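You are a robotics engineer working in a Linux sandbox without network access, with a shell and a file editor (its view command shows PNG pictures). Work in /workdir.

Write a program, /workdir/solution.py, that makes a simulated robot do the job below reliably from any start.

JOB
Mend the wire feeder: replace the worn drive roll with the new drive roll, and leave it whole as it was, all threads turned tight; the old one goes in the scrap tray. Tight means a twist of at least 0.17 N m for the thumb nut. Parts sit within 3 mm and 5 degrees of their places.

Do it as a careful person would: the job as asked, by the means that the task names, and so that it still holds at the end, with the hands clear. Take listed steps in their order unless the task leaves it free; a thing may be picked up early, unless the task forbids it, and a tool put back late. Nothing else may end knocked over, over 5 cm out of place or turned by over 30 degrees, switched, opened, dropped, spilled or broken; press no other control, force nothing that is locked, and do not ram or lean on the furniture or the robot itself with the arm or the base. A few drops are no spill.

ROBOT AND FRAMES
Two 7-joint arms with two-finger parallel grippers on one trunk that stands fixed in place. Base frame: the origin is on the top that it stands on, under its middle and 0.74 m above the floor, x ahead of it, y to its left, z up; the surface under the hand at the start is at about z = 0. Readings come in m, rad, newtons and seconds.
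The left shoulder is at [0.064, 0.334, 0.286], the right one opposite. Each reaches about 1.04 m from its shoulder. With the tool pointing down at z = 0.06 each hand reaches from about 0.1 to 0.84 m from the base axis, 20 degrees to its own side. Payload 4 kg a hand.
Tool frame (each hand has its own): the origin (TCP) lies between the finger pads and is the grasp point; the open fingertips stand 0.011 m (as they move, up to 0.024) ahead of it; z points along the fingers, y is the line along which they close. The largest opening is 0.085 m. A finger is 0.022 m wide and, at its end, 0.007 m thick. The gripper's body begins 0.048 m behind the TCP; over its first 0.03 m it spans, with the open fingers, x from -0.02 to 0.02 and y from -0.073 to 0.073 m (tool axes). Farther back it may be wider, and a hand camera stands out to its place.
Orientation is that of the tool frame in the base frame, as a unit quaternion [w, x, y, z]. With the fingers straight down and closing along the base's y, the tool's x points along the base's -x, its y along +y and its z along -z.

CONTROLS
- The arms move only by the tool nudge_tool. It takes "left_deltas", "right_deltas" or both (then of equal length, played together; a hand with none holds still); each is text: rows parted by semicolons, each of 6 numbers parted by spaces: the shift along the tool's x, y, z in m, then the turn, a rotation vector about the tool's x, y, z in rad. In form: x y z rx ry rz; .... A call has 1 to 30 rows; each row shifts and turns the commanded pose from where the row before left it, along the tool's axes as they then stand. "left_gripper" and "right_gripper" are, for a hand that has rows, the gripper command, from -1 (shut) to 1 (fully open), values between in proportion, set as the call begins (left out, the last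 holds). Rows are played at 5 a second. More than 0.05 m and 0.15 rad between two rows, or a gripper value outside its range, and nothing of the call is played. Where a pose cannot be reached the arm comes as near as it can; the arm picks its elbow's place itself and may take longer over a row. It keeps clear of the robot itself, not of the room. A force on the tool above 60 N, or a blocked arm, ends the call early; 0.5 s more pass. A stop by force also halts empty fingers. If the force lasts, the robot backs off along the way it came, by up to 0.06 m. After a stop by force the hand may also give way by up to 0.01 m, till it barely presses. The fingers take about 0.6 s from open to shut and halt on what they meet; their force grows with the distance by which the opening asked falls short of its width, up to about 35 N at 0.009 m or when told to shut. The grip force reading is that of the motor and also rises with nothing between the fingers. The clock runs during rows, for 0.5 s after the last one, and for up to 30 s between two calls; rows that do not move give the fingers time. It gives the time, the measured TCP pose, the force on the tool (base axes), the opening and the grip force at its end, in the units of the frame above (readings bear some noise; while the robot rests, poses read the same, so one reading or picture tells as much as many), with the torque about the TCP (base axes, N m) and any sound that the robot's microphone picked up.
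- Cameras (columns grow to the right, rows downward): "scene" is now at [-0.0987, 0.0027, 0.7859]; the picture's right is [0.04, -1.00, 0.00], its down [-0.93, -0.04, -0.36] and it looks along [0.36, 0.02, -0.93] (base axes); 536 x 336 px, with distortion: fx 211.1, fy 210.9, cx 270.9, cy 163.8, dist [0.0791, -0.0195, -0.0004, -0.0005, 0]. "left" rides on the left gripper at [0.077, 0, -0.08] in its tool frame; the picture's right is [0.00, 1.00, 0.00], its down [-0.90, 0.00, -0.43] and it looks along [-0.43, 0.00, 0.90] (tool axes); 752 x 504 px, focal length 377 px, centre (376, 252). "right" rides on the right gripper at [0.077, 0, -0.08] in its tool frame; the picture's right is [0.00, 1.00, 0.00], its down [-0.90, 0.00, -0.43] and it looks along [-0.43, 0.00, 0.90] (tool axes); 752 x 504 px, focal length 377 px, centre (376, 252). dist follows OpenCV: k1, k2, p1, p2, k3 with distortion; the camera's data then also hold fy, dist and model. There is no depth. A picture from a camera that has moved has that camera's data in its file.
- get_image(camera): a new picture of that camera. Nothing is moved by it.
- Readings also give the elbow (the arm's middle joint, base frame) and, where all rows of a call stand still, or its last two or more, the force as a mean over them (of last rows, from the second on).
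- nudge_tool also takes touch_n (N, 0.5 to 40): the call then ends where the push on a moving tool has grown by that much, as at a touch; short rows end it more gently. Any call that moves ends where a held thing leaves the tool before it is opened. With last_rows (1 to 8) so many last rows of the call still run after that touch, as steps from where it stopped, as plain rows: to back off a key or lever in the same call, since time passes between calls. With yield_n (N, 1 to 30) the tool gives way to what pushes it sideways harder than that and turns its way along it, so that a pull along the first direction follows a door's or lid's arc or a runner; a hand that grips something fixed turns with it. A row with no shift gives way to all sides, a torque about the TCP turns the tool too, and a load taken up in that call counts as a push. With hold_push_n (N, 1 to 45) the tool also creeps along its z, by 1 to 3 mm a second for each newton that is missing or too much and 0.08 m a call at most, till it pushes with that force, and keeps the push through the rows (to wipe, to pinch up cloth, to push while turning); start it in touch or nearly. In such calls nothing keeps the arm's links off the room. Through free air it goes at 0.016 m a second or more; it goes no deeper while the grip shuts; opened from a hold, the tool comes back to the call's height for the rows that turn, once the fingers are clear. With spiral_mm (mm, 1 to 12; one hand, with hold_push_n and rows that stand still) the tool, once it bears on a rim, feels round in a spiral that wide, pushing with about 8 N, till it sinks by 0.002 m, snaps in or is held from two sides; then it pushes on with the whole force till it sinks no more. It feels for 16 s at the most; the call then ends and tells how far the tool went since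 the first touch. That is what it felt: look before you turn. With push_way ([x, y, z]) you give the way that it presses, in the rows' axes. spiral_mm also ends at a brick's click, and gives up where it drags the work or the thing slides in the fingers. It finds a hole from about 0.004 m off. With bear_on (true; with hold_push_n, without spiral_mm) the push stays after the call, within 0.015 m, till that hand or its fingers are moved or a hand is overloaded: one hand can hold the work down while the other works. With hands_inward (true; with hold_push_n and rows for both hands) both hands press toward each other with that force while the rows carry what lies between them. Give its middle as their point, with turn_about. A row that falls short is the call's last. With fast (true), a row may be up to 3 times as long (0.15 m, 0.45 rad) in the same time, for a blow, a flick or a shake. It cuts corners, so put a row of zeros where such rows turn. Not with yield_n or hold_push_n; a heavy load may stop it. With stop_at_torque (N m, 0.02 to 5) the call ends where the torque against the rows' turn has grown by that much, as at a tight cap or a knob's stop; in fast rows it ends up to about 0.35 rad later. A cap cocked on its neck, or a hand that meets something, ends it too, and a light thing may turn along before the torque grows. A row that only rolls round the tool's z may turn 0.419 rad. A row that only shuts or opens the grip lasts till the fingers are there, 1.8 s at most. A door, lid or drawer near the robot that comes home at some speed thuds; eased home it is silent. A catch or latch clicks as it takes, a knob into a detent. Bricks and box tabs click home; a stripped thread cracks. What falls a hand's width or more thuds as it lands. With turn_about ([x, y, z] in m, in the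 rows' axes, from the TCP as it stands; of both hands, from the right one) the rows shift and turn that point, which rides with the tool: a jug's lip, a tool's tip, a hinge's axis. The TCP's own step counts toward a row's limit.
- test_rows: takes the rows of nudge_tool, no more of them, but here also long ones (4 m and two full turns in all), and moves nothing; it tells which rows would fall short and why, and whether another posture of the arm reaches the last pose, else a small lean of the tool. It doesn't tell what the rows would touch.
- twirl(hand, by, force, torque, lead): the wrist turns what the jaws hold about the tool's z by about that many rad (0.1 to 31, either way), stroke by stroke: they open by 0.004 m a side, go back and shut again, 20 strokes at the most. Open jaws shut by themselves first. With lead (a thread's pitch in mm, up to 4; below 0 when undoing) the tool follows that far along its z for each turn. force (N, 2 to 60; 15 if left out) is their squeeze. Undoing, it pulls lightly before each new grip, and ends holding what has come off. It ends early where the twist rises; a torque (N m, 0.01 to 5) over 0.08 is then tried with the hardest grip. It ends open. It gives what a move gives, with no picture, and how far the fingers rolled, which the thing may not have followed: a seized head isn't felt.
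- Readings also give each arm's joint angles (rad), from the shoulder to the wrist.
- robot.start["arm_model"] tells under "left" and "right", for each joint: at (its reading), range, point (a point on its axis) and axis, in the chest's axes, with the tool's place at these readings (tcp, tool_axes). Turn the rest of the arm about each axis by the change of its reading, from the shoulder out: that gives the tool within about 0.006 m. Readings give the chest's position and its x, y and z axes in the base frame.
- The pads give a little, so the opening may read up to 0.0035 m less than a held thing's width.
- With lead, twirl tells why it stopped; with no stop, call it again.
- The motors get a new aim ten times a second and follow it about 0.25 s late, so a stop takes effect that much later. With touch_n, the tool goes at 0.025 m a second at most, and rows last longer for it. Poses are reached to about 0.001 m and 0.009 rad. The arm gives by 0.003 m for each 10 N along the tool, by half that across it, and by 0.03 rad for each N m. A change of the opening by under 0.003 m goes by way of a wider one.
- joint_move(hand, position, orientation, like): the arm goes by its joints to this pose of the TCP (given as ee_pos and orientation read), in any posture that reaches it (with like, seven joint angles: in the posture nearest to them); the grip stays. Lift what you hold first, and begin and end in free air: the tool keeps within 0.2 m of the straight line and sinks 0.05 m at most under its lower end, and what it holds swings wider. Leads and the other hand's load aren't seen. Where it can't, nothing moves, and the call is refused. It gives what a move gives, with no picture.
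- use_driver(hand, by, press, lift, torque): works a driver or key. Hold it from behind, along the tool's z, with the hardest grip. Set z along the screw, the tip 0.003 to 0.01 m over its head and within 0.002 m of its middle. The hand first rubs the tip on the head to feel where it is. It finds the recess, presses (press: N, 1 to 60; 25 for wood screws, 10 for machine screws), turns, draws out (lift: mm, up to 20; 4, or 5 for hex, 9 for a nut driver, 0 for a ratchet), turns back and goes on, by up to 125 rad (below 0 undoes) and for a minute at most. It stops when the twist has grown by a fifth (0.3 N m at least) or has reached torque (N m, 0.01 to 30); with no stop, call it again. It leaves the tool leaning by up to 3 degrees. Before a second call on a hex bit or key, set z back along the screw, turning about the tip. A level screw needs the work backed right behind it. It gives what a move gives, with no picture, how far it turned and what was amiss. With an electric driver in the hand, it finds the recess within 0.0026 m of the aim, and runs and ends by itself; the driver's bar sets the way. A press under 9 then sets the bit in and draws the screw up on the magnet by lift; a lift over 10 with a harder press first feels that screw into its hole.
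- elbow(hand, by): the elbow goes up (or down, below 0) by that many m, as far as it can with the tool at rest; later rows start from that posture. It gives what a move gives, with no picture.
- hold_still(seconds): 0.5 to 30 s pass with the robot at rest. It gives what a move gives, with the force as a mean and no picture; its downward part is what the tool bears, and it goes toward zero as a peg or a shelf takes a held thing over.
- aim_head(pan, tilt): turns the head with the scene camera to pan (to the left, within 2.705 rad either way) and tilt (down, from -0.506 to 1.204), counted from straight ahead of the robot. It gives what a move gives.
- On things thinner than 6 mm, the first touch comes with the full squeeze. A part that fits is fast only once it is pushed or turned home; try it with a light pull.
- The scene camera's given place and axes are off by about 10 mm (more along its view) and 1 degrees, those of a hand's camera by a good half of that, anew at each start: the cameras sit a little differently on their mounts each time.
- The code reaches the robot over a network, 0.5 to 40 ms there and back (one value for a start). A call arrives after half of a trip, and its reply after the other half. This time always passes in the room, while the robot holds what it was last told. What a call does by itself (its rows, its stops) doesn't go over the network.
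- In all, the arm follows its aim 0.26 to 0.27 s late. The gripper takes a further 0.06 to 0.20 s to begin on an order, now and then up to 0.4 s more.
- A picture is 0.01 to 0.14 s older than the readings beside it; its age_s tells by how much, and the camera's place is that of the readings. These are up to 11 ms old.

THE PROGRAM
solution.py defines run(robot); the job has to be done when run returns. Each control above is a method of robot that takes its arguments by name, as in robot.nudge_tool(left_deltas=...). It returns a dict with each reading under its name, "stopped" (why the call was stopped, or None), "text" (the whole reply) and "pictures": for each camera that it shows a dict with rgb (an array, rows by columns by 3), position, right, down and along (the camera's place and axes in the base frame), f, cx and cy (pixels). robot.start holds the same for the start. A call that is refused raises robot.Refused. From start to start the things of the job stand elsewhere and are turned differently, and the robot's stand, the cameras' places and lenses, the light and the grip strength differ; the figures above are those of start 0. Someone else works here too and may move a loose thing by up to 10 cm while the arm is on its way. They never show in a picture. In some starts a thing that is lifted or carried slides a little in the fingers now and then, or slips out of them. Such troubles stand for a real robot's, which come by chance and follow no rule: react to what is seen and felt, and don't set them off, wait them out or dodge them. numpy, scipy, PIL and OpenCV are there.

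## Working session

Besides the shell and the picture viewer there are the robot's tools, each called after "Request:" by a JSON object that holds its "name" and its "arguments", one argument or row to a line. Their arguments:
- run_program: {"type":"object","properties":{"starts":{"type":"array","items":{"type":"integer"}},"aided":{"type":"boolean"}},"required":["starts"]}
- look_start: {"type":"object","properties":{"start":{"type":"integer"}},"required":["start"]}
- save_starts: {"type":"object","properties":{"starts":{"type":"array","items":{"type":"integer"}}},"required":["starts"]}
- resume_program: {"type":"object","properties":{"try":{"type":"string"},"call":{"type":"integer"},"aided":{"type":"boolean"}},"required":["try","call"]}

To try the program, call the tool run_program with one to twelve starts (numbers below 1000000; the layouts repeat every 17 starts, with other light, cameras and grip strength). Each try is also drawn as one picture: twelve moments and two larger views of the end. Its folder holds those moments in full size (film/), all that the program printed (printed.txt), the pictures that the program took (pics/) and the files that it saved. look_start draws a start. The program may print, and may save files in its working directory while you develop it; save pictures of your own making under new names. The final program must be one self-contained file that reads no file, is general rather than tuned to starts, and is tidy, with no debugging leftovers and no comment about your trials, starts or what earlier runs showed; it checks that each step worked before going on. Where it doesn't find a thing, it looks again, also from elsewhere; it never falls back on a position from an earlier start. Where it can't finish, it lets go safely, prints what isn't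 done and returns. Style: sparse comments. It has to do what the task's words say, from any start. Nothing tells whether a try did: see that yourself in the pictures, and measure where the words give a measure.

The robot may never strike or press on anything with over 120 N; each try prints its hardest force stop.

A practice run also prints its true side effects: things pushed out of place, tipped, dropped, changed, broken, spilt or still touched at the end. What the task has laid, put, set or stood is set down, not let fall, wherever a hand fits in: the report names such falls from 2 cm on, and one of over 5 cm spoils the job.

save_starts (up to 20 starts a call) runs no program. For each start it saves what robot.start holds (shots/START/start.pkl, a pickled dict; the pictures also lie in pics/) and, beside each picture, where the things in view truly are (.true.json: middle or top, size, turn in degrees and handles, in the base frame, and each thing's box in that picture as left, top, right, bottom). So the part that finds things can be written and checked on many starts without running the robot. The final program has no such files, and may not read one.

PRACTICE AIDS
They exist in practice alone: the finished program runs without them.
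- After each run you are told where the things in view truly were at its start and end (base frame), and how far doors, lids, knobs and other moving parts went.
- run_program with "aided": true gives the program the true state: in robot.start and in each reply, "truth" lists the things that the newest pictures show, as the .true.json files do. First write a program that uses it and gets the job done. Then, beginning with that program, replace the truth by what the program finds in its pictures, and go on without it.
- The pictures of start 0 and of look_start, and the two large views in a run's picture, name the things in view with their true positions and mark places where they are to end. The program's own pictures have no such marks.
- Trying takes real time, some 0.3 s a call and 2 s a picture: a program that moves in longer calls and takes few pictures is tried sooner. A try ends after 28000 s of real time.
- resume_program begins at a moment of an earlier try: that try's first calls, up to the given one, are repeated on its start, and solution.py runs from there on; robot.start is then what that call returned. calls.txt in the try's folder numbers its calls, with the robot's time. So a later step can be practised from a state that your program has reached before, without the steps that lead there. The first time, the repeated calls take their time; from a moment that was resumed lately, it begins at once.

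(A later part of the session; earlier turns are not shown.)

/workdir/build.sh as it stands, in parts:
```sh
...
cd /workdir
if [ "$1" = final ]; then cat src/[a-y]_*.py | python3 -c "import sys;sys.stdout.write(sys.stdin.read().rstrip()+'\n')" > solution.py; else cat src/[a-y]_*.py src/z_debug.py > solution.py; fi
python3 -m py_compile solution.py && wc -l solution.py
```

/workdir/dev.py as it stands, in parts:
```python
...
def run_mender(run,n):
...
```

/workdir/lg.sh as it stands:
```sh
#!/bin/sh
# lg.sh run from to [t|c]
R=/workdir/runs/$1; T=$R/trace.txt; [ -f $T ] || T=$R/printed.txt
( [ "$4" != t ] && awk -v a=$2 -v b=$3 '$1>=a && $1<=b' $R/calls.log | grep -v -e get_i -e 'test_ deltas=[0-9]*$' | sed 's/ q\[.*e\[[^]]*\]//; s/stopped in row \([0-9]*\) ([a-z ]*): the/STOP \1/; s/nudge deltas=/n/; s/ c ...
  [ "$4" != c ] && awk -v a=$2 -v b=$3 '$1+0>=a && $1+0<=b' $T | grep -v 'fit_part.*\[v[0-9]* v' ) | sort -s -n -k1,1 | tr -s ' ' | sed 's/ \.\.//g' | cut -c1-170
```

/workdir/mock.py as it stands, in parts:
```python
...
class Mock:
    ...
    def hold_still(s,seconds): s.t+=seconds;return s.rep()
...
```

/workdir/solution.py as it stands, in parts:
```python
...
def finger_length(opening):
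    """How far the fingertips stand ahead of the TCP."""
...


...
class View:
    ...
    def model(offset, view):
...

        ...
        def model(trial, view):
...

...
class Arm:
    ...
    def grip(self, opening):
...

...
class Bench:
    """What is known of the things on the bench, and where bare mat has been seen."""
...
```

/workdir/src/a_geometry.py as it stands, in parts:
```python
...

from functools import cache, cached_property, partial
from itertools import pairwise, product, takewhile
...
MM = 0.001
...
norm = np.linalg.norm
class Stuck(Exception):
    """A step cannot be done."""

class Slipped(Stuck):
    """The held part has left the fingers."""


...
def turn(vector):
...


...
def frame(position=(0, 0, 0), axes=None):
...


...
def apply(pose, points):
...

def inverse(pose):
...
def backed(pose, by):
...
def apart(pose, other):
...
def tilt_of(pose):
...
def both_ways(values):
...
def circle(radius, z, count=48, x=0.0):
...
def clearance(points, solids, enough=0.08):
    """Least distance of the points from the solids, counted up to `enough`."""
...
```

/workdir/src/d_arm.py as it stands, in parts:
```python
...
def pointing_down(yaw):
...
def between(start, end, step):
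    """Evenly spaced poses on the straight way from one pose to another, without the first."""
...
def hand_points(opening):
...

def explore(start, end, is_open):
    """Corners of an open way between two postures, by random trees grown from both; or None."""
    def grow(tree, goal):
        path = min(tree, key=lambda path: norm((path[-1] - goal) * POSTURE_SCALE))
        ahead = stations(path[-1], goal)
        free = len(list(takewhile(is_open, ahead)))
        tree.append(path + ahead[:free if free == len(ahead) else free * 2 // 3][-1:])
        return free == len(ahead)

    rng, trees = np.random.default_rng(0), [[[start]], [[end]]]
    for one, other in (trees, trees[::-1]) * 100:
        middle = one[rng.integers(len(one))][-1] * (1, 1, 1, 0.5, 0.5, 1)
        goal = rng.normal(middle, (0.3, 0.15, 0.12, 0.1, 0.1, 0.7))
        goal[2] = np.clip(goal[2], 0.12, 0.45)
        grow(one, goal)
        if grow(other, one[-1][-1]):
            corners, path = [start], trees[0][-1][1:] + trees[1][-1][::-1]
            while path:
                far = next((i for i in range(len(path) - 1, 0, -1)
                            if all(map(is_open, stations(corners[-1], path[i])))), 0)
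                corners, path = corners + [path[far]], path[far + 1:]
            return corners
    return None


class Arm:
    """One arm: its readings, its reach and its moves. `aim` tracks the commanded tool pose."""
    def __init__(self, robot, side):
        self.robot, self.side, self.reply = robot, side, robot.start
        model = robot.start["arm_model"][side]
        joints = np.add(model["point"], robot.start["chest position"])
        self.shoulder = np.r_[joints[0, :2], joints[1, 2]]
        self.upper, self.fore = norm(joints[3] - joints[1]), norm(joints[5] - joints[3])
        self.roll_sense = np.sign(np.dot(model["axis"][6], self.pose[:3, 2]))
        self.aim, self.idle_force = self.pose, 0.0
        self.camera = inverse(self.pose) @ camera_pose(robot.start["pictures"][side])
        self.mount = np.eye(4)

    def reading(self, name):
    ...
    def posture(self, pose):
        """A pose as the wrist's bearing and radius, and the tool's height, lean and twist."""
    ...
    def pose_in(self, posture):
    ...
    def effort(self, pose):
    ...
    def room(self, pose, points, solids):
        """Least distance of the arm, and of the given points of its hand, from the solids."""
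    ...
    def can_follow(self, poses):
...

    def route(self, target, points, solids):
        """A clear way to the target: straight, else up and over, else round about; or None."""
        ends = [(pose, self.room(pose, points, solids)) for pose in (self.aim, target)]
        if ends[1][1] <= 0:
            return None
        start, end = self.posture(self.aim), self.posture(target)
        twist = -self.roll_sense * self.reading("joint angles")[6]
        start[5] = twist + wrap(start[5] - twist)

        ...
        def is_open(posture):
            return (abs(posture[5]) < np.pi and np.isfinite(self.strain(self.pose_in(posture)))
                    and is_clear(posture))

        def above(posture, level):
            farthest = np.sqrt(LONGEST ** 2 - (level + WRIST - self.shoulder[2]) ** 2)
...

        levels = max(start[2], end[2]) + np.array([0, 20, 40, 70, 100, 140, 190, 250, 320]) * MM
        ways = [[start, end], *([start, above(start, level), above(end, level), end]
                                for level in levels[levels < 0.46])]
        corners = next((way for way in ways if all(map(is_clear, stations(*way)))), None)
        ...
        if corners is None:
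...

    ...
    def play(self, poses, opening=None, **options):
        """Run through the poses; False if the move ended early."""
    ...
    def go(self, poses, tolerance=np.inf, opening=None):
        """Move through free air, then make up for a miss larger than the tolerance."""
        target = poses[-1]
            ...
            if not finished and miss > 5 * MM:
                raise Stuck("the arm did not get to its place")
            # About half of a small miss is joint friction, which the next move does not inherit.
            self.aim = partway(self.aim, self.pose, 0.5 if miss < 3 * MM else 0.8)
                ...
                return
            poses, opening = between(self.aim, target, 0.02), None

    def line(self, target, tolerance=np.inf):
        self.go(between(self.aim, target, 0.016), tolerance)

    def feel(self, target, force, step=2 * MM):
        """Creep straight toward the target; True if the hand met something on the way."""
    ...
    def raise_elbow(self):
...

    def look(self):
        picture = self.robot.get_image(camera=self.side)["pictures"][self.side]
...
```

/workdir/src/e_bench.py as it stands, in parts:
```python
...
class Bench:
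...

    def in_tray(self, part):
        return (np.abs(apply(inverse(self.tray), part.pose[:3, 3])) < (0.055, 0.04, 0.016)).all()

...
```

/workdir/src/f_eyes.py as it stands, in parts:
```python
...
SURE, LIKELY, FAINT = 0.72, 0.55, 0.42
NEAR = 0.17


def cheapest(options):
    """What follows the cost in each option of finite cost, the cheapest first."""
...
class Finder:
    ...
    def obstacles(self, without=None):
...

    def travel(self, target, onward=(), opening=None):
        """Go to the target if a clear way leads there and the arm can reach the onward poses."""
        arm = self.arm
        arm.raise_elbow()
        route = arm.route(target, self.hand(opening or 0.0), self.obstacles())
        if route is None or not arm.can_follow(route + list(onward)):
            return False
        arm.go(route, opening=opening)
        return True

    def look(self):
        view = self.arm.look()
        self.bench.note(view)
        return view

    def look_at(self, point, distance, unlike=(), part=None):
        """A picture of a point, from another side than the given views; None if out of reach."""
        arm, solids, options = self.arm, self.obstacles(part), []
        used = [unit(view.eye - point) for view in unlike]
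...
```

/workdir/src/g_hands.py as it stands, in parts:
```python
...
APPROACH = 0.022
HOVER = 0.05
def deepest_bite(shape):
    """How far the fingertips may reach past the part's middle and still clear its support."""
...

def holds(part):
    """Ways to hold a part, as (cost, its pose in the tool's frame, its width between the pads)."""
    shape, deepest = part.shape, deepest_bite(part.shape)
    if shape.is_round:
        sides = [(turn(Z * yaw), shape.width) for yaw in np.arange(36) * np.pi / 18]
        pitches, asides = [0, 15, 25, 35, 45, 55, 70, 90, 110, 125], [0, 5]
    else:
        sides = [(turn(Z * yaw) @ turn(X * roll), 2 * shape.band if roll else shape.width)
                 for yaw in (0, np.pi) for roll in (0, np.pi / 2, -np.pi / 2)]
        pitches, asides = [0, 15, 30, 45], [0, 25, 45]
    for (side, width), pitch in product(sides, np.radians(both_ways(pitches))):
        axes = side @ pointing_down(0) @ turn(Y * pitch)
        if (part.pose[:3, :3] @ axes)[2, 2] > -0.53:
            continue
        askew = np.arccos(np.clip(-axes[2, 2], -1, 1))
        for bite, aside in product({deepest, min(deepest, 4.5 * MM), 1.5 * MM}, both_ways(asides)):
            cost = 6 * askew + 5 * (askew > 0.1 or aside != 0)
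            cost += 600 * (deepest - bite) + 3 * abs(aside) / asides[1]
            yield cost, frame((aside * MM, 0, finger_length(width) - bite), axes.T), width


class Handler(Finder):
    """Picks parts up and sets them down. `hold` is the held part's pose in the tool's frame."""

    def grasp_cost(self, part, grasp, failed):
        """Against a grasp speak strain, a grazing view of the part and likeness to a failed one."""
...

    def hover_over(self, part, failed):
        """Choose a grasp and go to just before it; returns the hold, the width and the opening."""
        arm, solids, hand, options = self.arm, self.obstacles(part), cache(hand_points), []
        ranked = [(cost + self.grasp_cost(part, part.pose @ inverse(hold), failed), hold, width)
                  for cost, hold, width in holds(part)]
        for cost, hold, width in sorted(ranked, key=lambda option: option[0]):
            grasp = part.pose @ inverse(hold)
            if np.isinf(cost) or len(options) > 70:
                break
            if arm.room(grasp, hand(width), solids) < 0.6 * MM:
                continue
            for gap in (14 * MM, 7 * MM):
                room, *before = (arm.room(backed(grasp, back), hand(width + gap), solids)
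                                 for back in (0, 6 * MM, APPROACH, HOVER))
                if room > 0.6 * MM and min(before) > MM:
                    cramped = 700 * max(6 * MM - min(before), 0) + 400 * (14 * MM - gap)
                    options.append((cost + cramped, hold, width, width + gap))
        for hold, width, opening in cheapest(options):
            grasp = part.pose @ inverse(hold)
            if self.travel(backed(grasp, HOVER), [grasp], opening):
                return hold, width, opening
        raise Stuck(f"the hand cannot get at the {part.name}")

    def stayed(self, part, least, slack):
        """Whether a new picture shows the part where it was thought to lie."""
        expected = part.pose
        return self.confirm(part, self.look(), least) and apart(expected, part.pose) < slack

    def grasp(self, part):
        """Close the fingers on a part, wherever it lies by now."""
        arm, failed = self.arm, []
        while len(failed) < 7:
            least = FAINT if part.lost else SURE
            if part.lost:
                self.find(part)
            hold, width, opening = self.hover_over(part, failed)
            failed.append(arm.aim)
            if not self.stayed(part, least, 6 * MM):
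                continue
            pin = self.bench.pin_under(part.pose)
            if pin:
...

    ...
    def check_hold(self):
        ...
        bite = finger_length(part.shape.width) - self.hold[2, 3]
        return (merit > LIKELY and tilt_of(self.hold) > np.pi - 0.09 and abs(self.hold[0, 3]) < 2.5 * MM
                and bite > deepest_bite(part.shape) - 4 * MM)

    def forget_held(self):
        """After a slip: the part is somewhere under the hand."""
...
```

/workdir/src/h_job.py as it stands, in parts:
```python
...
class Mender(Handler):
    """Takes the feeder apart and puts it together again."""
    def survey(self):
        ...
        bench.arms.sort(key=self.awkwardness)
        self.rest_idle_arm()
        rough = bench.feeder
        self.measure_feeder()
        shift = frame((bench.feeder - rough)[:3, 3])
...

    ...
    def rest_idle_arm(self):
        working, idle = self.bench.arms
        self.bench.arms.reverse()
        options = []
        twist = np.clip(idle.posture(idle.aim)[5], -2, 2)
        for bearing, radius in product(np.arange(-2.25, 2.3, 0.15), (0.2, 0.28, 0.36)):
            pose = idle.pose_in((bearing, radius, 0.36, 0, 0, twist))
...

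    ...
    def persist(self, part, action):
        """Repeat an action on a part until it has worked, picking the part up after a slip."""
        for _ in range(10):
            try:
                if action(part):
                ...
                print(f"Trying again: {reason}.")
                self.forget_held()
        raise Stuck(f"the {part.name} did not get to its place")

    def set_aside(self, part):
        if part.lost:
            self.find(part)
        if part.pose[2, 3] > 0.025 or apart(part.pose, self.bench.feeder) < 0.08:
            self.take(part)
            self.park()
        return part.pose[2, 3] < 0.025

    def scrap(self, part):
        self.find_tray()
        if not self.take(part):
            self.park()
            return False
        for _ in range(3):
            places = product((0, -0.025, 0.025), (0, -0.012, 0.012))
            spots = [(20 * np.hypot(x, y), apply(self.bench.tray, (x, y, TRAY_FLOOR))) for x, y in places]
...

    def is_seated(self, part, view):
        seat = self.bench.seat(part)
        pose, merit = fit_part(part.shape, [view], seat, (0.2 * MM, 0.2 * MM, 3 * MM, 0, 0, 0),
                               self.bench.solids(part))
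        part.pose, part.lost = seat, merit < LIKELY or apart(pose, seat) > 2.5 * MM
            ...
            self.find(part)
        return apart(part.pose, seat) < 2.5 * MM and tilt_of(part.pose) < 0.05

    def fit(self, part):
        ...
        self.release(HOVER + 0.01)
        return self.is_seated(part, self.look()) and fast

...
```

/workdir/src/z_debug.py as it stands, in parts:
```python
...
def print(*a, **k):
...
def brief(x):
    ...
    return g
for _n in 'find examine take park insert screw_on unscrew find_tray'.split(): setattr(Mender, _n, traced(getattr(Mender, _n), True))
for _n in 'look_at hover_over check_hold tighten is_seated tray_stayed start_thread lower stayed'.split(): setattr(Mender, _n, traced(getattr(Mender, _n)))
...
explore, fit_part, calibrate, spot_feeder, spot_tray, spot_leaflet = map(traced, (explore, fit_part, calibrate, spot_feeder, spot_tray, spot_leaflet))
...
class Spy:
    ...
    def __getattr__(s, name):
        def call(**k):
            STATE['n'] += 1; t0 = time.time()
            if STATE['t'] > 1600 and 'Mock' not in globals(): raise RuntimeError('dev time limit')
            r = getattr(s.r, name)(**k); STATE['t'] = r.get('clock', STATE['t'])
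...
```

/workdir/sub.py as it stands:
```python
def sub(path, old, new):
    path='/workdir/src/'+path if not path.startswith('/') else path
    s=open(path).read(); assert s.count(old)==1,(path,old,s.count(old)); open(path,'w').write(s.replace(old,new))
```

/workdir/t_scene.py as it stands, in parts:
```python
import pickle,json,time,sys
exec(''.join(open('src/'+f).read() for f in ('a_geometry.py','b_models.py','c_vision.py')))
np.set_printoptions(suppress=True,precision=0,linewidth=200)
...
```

View /workdir/pics/m.png

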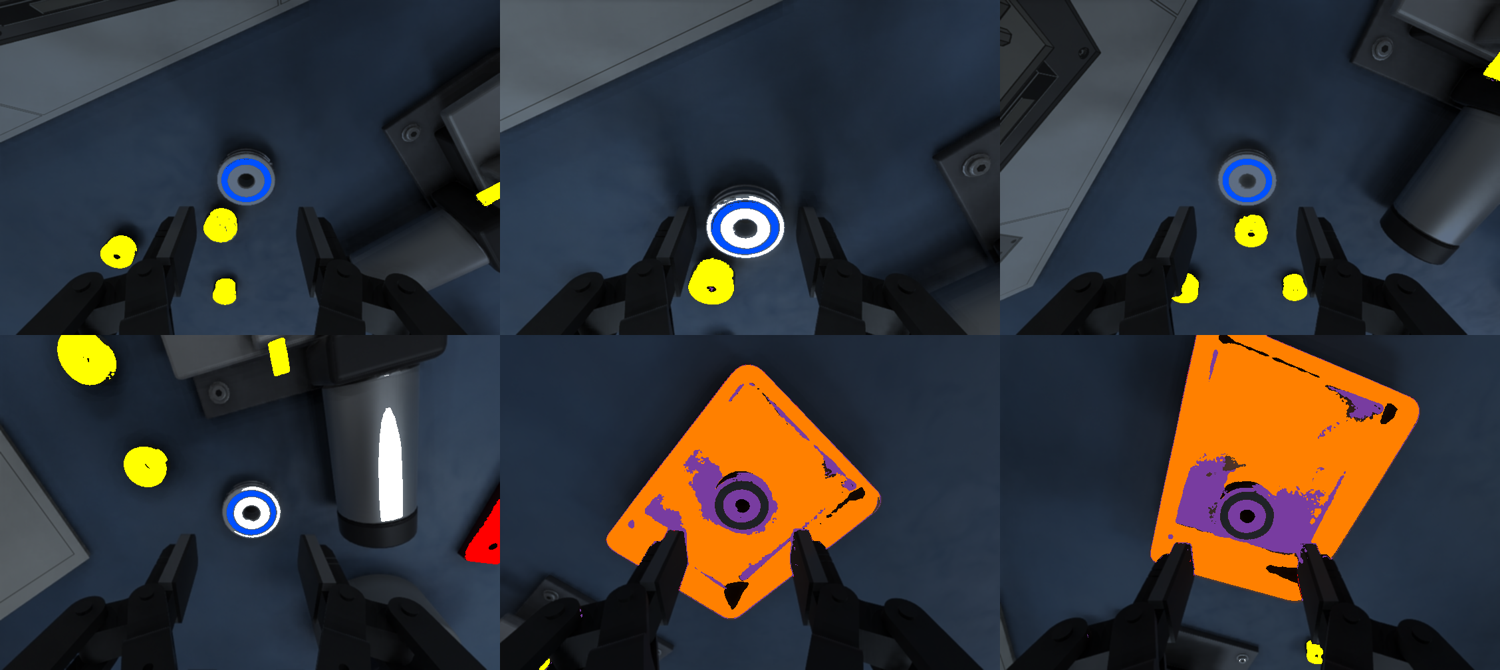

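```bash
cd /workdir && cat > e.py <<'E'
from sub import sub
# arm
sub('d_arm.py','''        self.roll_sense = np.sign(''','''        self.swing_sense = np.sign(model["axis"][0][2])
        self.roll_sense = np.sign(''')
sub('d_arm.py','self.aim, self.idle_force = self.pose, 0.0','self.aim, self.idle_force, self.shortfalls = self.pose, 0.0, 0')
sub('d_arm.py','''        """Move through free air, then make up for a miss larger than the tolerance."""''','''        """Move through free air, making up for a miss above the tolerance; False if held up."""''')
sub('d_arm.py','''                raise Stuck("the arm did not get to its place")
''','''                self.shortfalls += 1
                if self.shortfalls > 4:
                    raise Stuck("the arm keeps falling short of its aim")
                return False
''')
sub('d_arm.py','''                return
            poses, opening = between(self.aim, target, 0.02), None
''','''                break
            poses, opening = between(self.aim, target, 0.02), None
        return True
''')
sub('d_arm.py','''    def look(self):''','''    def unwind(self):
        """Take the plain elbow-up posture for the present tool pose."""
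        bearing, *_, twist = self.posture(self.pose)
        like = np.array([self.swing_sense * bearing, 0.1, 0, 1.5, 0, 1.5, -self.roll_sense * twist])
        with suppress(self.robot.Refused):
            self.reply = self.robot.joint_move(
                hand=self.side, position=self.reading("ee_pos").tolist(),
                orientation=self.reading("orientation").tolist(), like=like.tolist())
            self.aim = self.pose

    def look(self):''')
sub('a_geometry.py','from functools','from contextlib import suppress\nfrom functools')
sub('d_arm.py','def explore(start, end, is_open):','def explore(start, end, is_open, ceiling):')
sub('d_arm.py','np.clip(goal[2], 0.12, 0.45)','np.clip(goal[2], 0.12, ceiling)')
sub('d_arm.py','def route(self, target, points, solids):','def route(self, target, points, solids, ceiling):')
sub('d_arm.py','''        levels = max(start[2], end[2]) + np.array([0, 20, 40, 70, 100, 140, 190, 250, 320]) * MM
''','''        levels = max(start[2], end[2]) + np.array([0, 20, 40, 70, 100, 140, 190, 250, 320]) * MM
        levels = levels[levels <= max(ceiling, levels[0])]
''')
sub('d_arm.py','levels[levels < 0.46])','levels)')
sub('d_arm.py','explore(start, end, is_open)\n','explore(start, end, is_open, ceiling)\n')
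s=open('src/f_eyes.py').read()
a=s.index('    def travel(self');b=s.index('    def look(self')
s=s[:a]+'''    def travel(self, target, onward=(), opening=None):
        """Go to the target if a clear way leads there and the arm can reach the onward poses."""
        arm, points, solids = self.arm, self.hand(opening or 0.0), self.obstacles()
        arm.raise_elbow()
        for ceiling in (LOW, HIGH) if self.held else (HIGH,):
            route = arm.route(target, points, solids, ceiling)
            if route and arm.can_follow(route + list(onward)):
                return arm.go(route, opening=opening)
        return False

    def unwind(self):
        """If the upper arm is wound round, change its posture high above the bench."""
        arm = self.arm
        if abs(arm.reading("joint angles")[2]) > 1.15:
            if self.travel(arm.pose_in((arm.posture(arm.aim)[0], 0.34, 0.4, 0, 0, 0))):
                arm.unwind()

'''+s[b:]
open('src/f_eyes.py','w').write(s)
sub('f_eyes.py','NEAR = 0.17\n','NEAR = 0.17\nLOW, HIGH = 0.18, 0.45\n')
sub('h_job.py','''        self.rest_idle_arm()
''','''        self.rest_idle_arm()
        self.unwind()
''')
sub('h_job.py','''        self.bench.arms.reverse()
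        options = []
''','''        self.bench.arms.reverse()
        self.unwind()
        options = []
''')
# holds
s=open('src/g_hands.py').read()
a=s.index('def holds(part)');b=s.index('class Handler')
s=s[:a]+'''def holds(part):
    """Ways to hold a part, as (cost, its pose in the tool's frame, its width between the pads)."""
    shape, deepest = part.shape, deepest_bite(part.shape)
    if shape.is_round:
        yaws, pitches, asides = range(0, 360, 10), [0, 15, 25, 35, 45, 55, 70, 90, 110, 125], [0, 5]
    else:
        yaws, pitches, asides = [0, 180], [0, 15, 30, 45], [0, 25, 45]
    sides = [(turn(Z * yaw), shape.width) for yaw in np.radians(yaws)]
    sides += [(turn(Z * yaw) @ turn(X * roll), shape.band + shape.foot)
              for yaw in (0, np.pi) for roll in (np.pi / 2, -np.pi / 2)]
    for (side, width), pitch in product(sides, np.radians(both_ways(pitches))):
        axes = side @ pointing_down(0) @ turn(Y * pitch)
        if (part.pose[:3, :3] @ axes)[2, 2] > -0.53:
            continue
        askew, offset = np.arccos(np.clip(-axes[2, 2], -1, 1)), (shape.foot - shape.band) / 2
        for bite, aside in product({deepest, min(deepest, 4.5 * MM), 1 * MM}, both_ways(asides)):
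            cost = 6 * askew + 5 * (askew > 0.1 or aside != 0) + 6 * (width != shape.width)
            cost += 600 * (deepest - bite) + 3 * abs(aside) / asides[1]
            place = aside * MM, offset * axes[2, 1], finger_length(width) - bite
            yield cost, frame(place, axes.T), width


'''+s[b:]
a=s.index('    def hover_over(self');b=s.index('    def stayed(self')
s=s[:a]+'''    def hover_over(self, part, failed):
        """Choose a grasp and go to just before it; returns hold, width and opening, or None."""
        arm, solids, hand, options = self.arm, self.obstacles(part), cache(hand_points), []
        for cost, hold, width in sorted(holds(part), key=lambda option: option[0]):
            grasp = part.pose @ inverse(hold)
            cost += self.grasp_cost(part, grasp, failed)
            if np.isinf(cost) or arm.room(grasp, hand(width), solids) < 0.6 * MM:
                continue
            for gap in (14 * MM, 7 * MM):
                room, *before = (arm.room(backed(grasp, back), hand(width + gap), solids)
                                 for back in (0, 6 * MM, APPROACH, HOVER))
                if room > 0.6 * MM and min(before) > MM:
                    cramped = 700 * max(6 * MM - min(before), 0) + 400 * (14 * MM - gap)
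                    options.append((cost + cramped, hold, width, width + gap))
            if len(options) > 120:
                break
        for hold, width, opening in cheapest(options)[:40]:
            grasp = part.pose @ inverse(hold)
            if self.travel(backed(grasp, HOVER), [grasp], opening):
                return hold, width, opening
        return None

    def drag_out(self, part):
        """Draw a hemmed-in part toward more room, with the shut fingertips pressed on its top."""
        arm, solids, hand = self.arm, self.obstacles(part), hand_points(0.0)
        body, things = apply(part.pose, part.shape.points), self.bench.solids(part)[1:]
        top, shifts = (*part.pose[:2, 3], body[:, 2].max()), []
        for shift in np.vstack([circle(length, 0, 24)[0] for length in (0.03, 0.06, 0.1)]):
            rooms = [clearance(body + shift * t + Z * MM, things) for t in np.linspace(0.1, 1, 10)]
            shifts.append((0.1 * norm(shift) - rooms[-1] if min(rooms) > -MM else np.inf, shift))
        presses = [backed(frame(top, pointing_down(yaw) @ turn(X * lean)), finger_length(0.0))
                   for yaw in np.arange(12) * np.pi / 6 for lean in both_ways([0, 0.25, 0.5])]
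        presses = cheapest([(arm.effort(pose) + 20 * pose[2, 2], pose) for pose in presses])
        for (shift,), (pose,) in product(cheapest(shifts)[:20], presses):
            way = [frame(shift * t + Z * 3 * MM) @ pose for t in np.linspace(0, 1, 8)]
            if (all(arm.room(stop, hand, solids) > 2 * MM for stop in way)
                    and self.travel(backed(pose, 2 * HOVER), way[::7], 0.0)):
                arm.line(backed(pose, APPROACH), 1.6 * MM)
                arm.feel(backed(pose, -3 * MM), 3)
                arm.play(between(arm.aim, frame(shift) @ arm.aim, 4 * MM), hold_push_n=5)
                arm.aim, part.pose, part.lost = arm.pose, frame(shift) @ part.pose, True
                arm.line(backed(arm.aim, 2 * HOVER))
                return
        raise Stuck(f"the hand cannot get at the {part.name}")

'''+s[b:]
open('src/g_hands.py','w').write(s)
sub('g_hands.py','''        while len(failed) < 7:''','''        for _ in range(8):''')
sub('g_hands.py','''            hold, width, opening = self.hover_over(part, failed)
''','''            chosen = self.hover_over(part, failed)
            if chosen is None:
                self.drag_out(part)
                continue
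            hold, width, opening = chosen
''')
sub('g_hands.py','abs(self.hold[0, 3]) < 2.5 * MM','abs(self.hold[0, 3]) < 3 * MM')
sub('z_debug.py',"'find examine take","'drag_out unwind find examine take")
E
python3 e.py; cat > mkres.py <<'E'
"""mkres.py RUN STATECALL [code file]: dev solution that goes on from a saved state"""
import sys,os,base64,zlib,glob
os.system('./build.sh')
f=[f for f in sorted(glob.glob(f'runs/{sys.argv[1]}/state_*.pkl')) if int(f[-8:-4])<=int(sys.argv[2])][-1];print(f)
open('solution.py','a').write('''
import base64, zlib
ST = pickle.loads(zlib.decompress(base64.b64decode(%r)))
def restore(self, robot):
    arms = []
    for d in ST['arms']:
        a = Arm.__new__(Arm); a.shortfalls = 0; a.idle_force = 0; a.swing_sense = -1 if d['side'] == 'left' else 1; vars(a).update(d); a.robot = robot; arms.append(a)
    r = robot.hold_still(seconds=0.5)
    for a in arms: a.reply = r; a.aim = a.pose
    robot.start = {'head pan, tilt': ST['head']}
    self.robot, self.bench, self.scene_mount, self.hints, self.held, self.hold = robot, Bench(arms), ST['scene_mount'], [], None, None
    b = self.bench; b.feeder, b.tray, b.leaflet, b.wall, b.bare = (ST[k] for k in ('feeder', 'tray', 'leaflet', 'wall', 'bare'))
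    for p, (pose, lost) in zip(b.parts, ST['parts']): p.pose, p.lost = pose, lost
Mender.__init__ = restore
_steps = Mender.steps
''' % base64.b64encode(zlib.compress(open(f,'rb').read())).decode()+sys.stdin.read())
E
python3 mkres.py 016_start40 217 <<'E'
Mender.steps = lambda self: _steps(self)[9:10]
E
cat > t1.py <<'E'
from dev import *
M=run_mender('016_start40',217);a=M.arm;b=M.bench
print(apply(inverse(b.feeder),b.leaflet[:3,3])*1e3)
a.go=lambda *x,**k:print('go',x[0][-1][:3].round(3)) or True
a.play=lambda *x,**k:print('play',(x[0][-1]-a.aim)[:3,3]*1e3,k) or True
t=time.time();print(M.hover_over(b.bridge,[]),time.time()-t);M.drag_out(b.bridge);print(time.time()-t)
E
python3 t1.py; sed -n 215,219p runs/016_start40/calls.txt | cut -c1-150
```

```text
1886 solution.py
runs/016_start40/state_0217.pkl
[-96.38 117.68   0.  ]
None 0.33466506004333496
go [[-0.5   0.87  0.    0.42]
 [ 0.87  0.5   0.    0.13]
 [ 0.    0.   -1.    0.13]]
go [[-0.5   0.87  0.    0.42]
 [ 0.87  0.5   0.    0.13]
 [-0.    0.   -1.    0.06]]
play [  87.61  -32.69 -108.2 ] {'touch_n': 3}
play [25.98 15.    0.  ] {'hold_push_n': 5}
go [[ 0.71 -0.71  0.    0.33]
 [-0.71 -0.71 -0.    0.16]
 [ 0.    0.   -1.    0.24]]
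1.1960206031799316
215 478.0 s nudge_tool
216 479.8 s nudge_tool
217 479.8 s get_image
218 480.6 s test_rows
219 483.1 s nudge_tool
```

```bash
cd /workdir && cat > e.py <<'E'
from sub import sub
sub('g_hands.py','''            rooms = [clearance(body + shift * t + Z * MM, things) for t in np.linspace(0.1, 1, 10)]
            shifts.append((0.1 * norm(shift) - rooms[-1] if min(rooms) > -MM else np.inf, shift))
''','''            if all(clearance(body + shift * t + Z * MM, things) > -MM for t in np.arange(1, 11) / 10):
                room = clearance(top + shift + np.outer((0.02, 0.06), Z), solids[1:])
                shifts.append((0.1 * norm(shift) - room, shift))
''')
E
python3 e.py; python3 t1.py | grep play; python3 mkres.py 016_start40 217 <<'E'
Mender.steps = lambda self: _steps(self)[9:10]
E
```

```text
play [  87.61  -32.69 -108.2 ] {'touch_n': 3}
play [42.43 42.43  0.  ] {'hold_push_n': 5}
1887 solution.py
runs/016_start40/state_0217.pkl
```

Request:
{"name": "resume_program", "arguments": {
  "try": "016_start40",
  "call": 217,
  "aided": true
}}

```text
start 40: the program ran to its end; ended at 624 s after 81 calls; force stops 0; side effects: none; picture: runs/017_start40/film.png
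truly, at the start (base frame, m): new drive roll middle [0.508, 0.289, 0.006], turned 50.0 degrees; bearing bridge middle [0.332, 0.163, 0.072], turned -135.0 degrees; thumb nut middle [0.371, 0.202, 0.085], turned -135.0 degrees; thumb nut middle [0.293, 0.124, 0.085], turned -135.0 degrees; worn drive roll middle [0.332, 0.163, 0.048], turned -135.0 degrees; scrap top [0.149, -0.021, 0.004], turned -132.0 degrees; leaflet middle [0.548, 0.081, 0.133], turned -136.0 degrees; scrap tray middle [0.149, -0.021, 0.015], turned -132.0 degrees
truly, at the end (base frame, m): new drive roll middle [0.332, 0.163, 0.048], turned -28.0 degrees; spacer collar middle [0.333, 0.163, 0.06], turned -135.0 degrees; bearing bridge middle [0.333, 0.162, 0.072], turned -135.0 degrees; thumb nut middle [0.55, 0.48, 0.009], turned -157.0 degrees; thumb nut middle [0.359, 0.499, 0.009], turned -117.0 degrees; worn drive roll middle [0.148, -0.021, 0.01], turned -139.0 degrees; scrap top [0.149, -0.021, 0.004], turned -132.0 degrees; leaflet middle [0.549, 0.081, 0.133], turned -136.0 degrees; scrap tray middle [0.149, -0.021, 0.015], turned -132.0 degrees
The feeder is mended.
real 241 cpu 21 sim 624
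```

```bash
cd /workdir; ./lg.sh 017_start40 1 82 | grep -v -e look_at -e clues -e gripper=1 -e examine | cut -c1-150
```

```text
1 480.8 hold_ seconds=0.5 p[333. 163.2 138.9] F[0.15, -0.14, -0.05] M0.0 w35.1
1 481 take bridge
1 481 hover_over bridge [] -> None 
1 481 drag_out bridge
3 485.4 n15 gripper=-1 p[419.4 130.7 134.1] F[0.17, 0.0, -0.14] M0.0 w0.1
4 487.4 n7 p[419.5 130.8 56. ] F[0.36, 0.28, 0.03] M-0.02 w0.1
5 490.6 n13 touch_n=3 p[419.6 130.9 33.7] F[0.3, -0.1, 0.9] M0.0 w0.1 STOP 13 force on the tool
6 494.2 n15 hold_push_n=5 p[463.9 172.5 33.8] F[-2.1, -0.6, 4.6] M-0.01 w0.1
7 496.5 n9 p[463. 173.6 131. ] F[-0.3, 0.31, 0.3] M0.03 w0.1
7 496 find bridge
13 502 fit_part red26 [v13] <468.0 175.2 5.0 y37.5 t0.0> -> [<460.7 169.2 5.0 y38.9 t0.0> 0.955] 
13 502 fit_part red26 [v13] <468.0 175.2 5.0 y45.0 t0.0> -> [<460.7 169.2 5.0 y38.9 t0.0> 0.953] 
16 507 hover_over bridge [] -> None 
16 507 drag_out bridge
18 516.7 n20 gripper=-1 p[461.2 168.7 133.8] F[-0.11, -0.01, -0.17] M-0.02 w0.0
19 518.6 n7 p[461.2 168.9 54.4] F[0.0, 0.05, -0.47] M0.06 w0.0
20 521.9 n13 touch_n=3 p[460.6 169.4 33.8] F[0.0, 0.8, 0.4] M-0.03 w0.0 STOP 13 force on the tool
21 524.0 n8 hold_push_n=5 p[482.3 190.3 33.8] F[-1.9, -0.8, 4.3] M-0.01 w0.0
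22 526.4 n9 p[481.2 191.2 131.9] F[-0.08, 0.27, 0.35] M-0.01 w0.0
22 526 find bridge
28 531 fit_part red26 [v28] <486.0 192.8 5.0 y37.5 t0.0> -> [<479.1 187.0 5.0 y39.2 t0.0> 0.946] 
28 531 fit_part red26 [v28] <486.0 192.8 5.0 y45.0 t0.0> -> [<479.1 187.0 5.0 y39.2 t0.0> 0.946] 
31 536 hover_over bridge [] -> None 
31 536 drag_out bridge
33 543.8 n20 gripper=-1 p[479.1 187. 134.2] F[-0.3, -0.08, -0.04] M0.01 w0.0
34 545.8 n7 p[478.8 186.2 55.9] F[-0.21, 0.35, -0.8] M0.03 w0.0
35 549.0 n13 touch_n=3 p[478.3 186.8 33.7] F[0.2, 1.0, 0.7] M-0.02 w0.0 STOP 13 force on the tool
36 551.1 n8 hold_push_n=5 p[500. 207. 33.9] F[-0.9, -1.5, 5.2] M0.02 w0.0
37 553.5 n9 p[499.9 208. 133.2] F[-0.33, 0.14, 0.16] M0.01 w0.0
37 554 find bridge
43 558 fit_part red26 [v43] <505.9 212.4 5.0 y37.5 t0.0> -> [<499.1 206.6 5.0 y39.6 t0.0> 0.944] 
43 558 fit_part red26 [v43] <505.9 212.4 5.0 y45.0 t0.0> -> [<499.1 206.6 5.0 y39.6 t0.0> 0.944] 
46 563 hover_over bridge [] -> None 
46 563 drag_out bridge
48 570.6 n20 gripper=-1 p[499.3 206.8 134.3] F[0.1, -0.09, -0.21] M-0.02 w0.0
49 572.5 n7 p[499.1 206.9 55.6] F[0.58, 0.13, -0.18] M0.0 w0.0
50 575.7 n13 touch_n=3 p[498.8 207.2 33.8] F[-0.4, 0.2, 0.9] M0.02 w0.0 STOP 13 force on the tool
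51 581.5 n26 hold_push_n=5 p[549.2 291.4 33.8] F[-1.6, -1.3, 5.0] M0.02 w0.0
52 583.8 n9 p[547.7 291.9 130.7] F[0.3, -0.09, 0.36] M-0.01 w0.0
52 584 find bridge
58 589 fit_part red26 [v58] <553.8 293.0 5.0 y37.5 t0.0> -> [<546.9 287.0 5.0 y40.4 t0.0> 0.963] 
58 589 fit_part red26 [v58] <553.8 293.0 5.0 y45.0 t0.0> -> [<546.9 287.0 5.0 y40.4 t0.0> 0.963] 
63 600.0 n17 gripper=-0.0588 p[544.8 287.8 73.8] F[-0.01, -0.06, -0.26] M0.01 w40.5
63 600 hover_over bridge [] -> [<0.0 0.0 20.1 y0.0 t180.0> 0.026 0.04] 
64 600 fit_part red26 [v64] <546.7 286.9 5.0 y40.4 t0.0> -> [<546.6 287.0 5.0 y40.4 t0.0> 0.932] 
64 600 stayed bridge 0.42 0.006 -> True 
65 601.7 n4 p[546.6 287. 45.8] F[0.26, 0.18, -0.05] M0.02 w40.5
66 603.4 n6 touch_n=4 p[547.1 286.1 24.8] F[-0.7, -0.3, 0.0] M-0.01 w40.5
67 603 fit_part red26 [v67] <546.6 287.0 5.0 y40.4 t0.0> -> [<546.7 286.7 5.0 y40.5 t0.0> 0.933] 
67 603 stayed bridge 0.357 0.004 -> True 
68 604.9 n2 gripper=-1 p[547. 286.3 25.3] F[-0.13, -0.07, 0.24] M-0.03 w25.8
69 607.3 n9 touch_n=5 p[546.9 286.6 50.9] F[-0.1, -0.2, -0.4] M0.04 w25.8
70 607 fit_part red26 [v70] <546.9 286.7 30.6 y40.5 t0.0> -> [<546.3 287.2 29.8 y40.5 t0.1> 0.974] 
70 607 check_hold -> True <-0.2 -0.8 21.1 y-0.1 t179.5>
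70 607 take bridge -> True 
70 607 insert bridge
72 611.2 n15 p[332.9 163.6 131.8] F[-0.5, -0.19, -0.89] M-0.01 w25.8
73 611 fit_part red26 [v73] <332.2 164.2 110.7 y45.1 t0.2> -> [<332.3 164.4 110.5 y45.1 t0.2> 0.957] 
73 611 check_hold -> True <-0.1 -0.8 21.3 y-0.1 t179.4>
74 612.7 n3 p[331.9 161.9 116. ] F[0.22, 0.08, -1.28] M-0.03 w25.8
75 616.3 n14 touch_n=5 p[332.6 161.9 91.8] F[0.5, 0.1, 0.9] M0.02 w25.8 STOP 14 force on the tool
75 616 lower <332.2 162.4 92.8 y45.0 t179.4> 0.0025 -> True 
75 616 insert bridge -> True 
76 617.7 n2 gripper=-0.111 p[332.6 162. 91.8] F[-0.05, 0.15, 0.1] M-0.02 w37.5
77 619.4 n6 p[331.6 160. 151.2] F[-0.02, 0.12, 0.42] M0.01 w37.5
78 619 fit_part red26 [v78] <331.6 163.2 71.5 y-135.0 t0.0> -> [<332.2 162.6 70.8 y-135.0 t0.0> 0.924] 
78 619 is_seated bridge v78 -> True 
```

```bash
cd /workdir && cat > e.py <<'E'
from sub import sub
sub('g_hands.py','for length in (0.03, 0.06, 0.1)]','for length in (0.03, 0.07, 0.12)]')
sub('g_hands.py','''            if all(clearance(body + shift * t + Z * MM, things) > -MM for t in np.arange(1, 11) / 10):
''','''            if all(clearance(body + step + Z * MM, things) > -2 * MM
                   for step in np.linspace(shift / 10, shift, 10)):
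''')
sub('g_hands.py','0.1 * norm(shift) - room','0.02 * norm(shift) - room')
sub('g_hands.py','for _ in range(8):','for _ in range(10):')
sub('g_hands.py','raise Stuck(f"the hand cannot get at the {part.name}")','raise HemmedIn(f"the hand cannot get at the {part.name}")')
sub('a_geometry.py','''class Slipped(Stuck):''','''class HemmedIn(Stuck):
    """There is no room for the fingers round a part."""


class Slipped(Stuck):''')
sub('h_job.py','''        for _ in range(10):
            try:''','''        for _ in range(14):
            try:''')
sub('h_job.py','''                self.forget_held()
        raise Stuck(f"the {part.name} did not get to its place")
''','''                self.forget_held()
            except HemmedIn:
                if not self.dig_out(part):
                    raise
        raise Stuck(f"the {part.name} did not get to its place")

    def dig_out(self, part):
        """Fetch a part that has fallen into the feeder, taking off what is above it."""
        bench = self.bench
        cover = next(filter(bench.is_seated, bench.parts), part)
        if cover is part or part.pose[2, 3] < 0.03:
            return False
        self.persist(cover, self.set_aside)
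        self.persist(part, self.set_aside)
        if bench.is_seated(bench.new_roll) or cover is bench.new_roll:
            self.persist(cover, self.fit)
        return True
''')
sub('e_bench.py','''    def in_tray(self''','''    def is_seated(self, part):
        return (not part.lost and apart(part.pose, self.seat(part)) < 2.5 * MM
                and tilt_of(part.pose) < 0.05)

    def in_tray(self''')
sub('h_job.py','''    def is_seated(self, part, view):
        seat = self.bench.seat(part)
        pose, merit = fit_part(part.shape, [view], seat, (0.2 * MM, 0.2 * MM, 3 * MM, 0, 0, 0),
                               self.bench.solids(part))''','''    def check_seat(self, part):
        seat, spread = self.bench.seat(part), np.array([0.2, 0.2, 3, 0, 0, 0]) * MM
        pose, merit = fit_part(part.shape, [self.look()], seat, spread, self.bench.solids(part))''')
sub('h_job.py','''        return apart(part.pose, seat) < 2.5 * MM and tilt_of(part.pose) < 0.05''','''        return self.bench.is_seated(part)''')
sub('h_job.py','self.is_seated(part, self.look())','self.check_seat(part)')
sub('z_debug.py','is_seated','check_seat')
sub('z_debug.py',"'drag_out unwind","'dig_out drag_out unwind")
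sub('z_debug.py',"STATE['t'] > 1600","STATE['t'] > STATE.get('limit', 1600)")
E
python3 e.py; cat > drops.txt <<'E'

# practice only: let go of carried parts at random moments
STATE['limit'] = 2000
DR = dict(rng=None, rows=None, left=4, m=None)
_take, _go = Mender.take, Arm.go
def take(self, part):
    DR['rng'] = DR['rng'] or np.random.default_rng(int(abs(self.bench.feeder[0, 3]) * 1e9))
    DR['rows'] = None; r = _take(self, part); DR['m'] = self
    if DR['left'] and DR['rng'].random() < 0.4: DR['rows'] = DR['rng'].random()
    return r
def go(self, poses, *a, **k):
    if DR['rows'] is not None and DR['m'].held:
        n = int(DR['rows'] * len(poses)); DR['rows'] = None; DR['left'] -= 1
        if n: self.play(poses[:n])
        m = DR['m']; print('%d %.0f DROP %s at %s' % (STATE['n'], STATE['t'], m.held.name, brief(inverse(m.bench.feeder) @ self.pose @ m.hold)))
        self.play(poses[n:n + 1], self.opening + 6 * MM); self.grip(0)
        raise Slipped('dropped on purpose')
    return _go(self, poses, *a, **k)
Mender.take, Arm.go = take, go
_find = Mender.find
def find(self, part):
    _find(self, part); print('%d %.0f FOUND %s at %s' % (STATE['n'], STATE['t'], part.name, brief(inverse(self.bench.feeder) @ part.pose)))
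Mender.find = find
E
./build.sh; cat drops.txt >> solution.py; export OMP_NUM_THREADS=1 OPENBLAS_NUM_THREADS=1; python3 mock.py "seed=1" 6
```

```text
1910 solution.py
The feeder is mended.
6 OK sim 772 cpu 38 calls 327 pics 57 room 15 []
```

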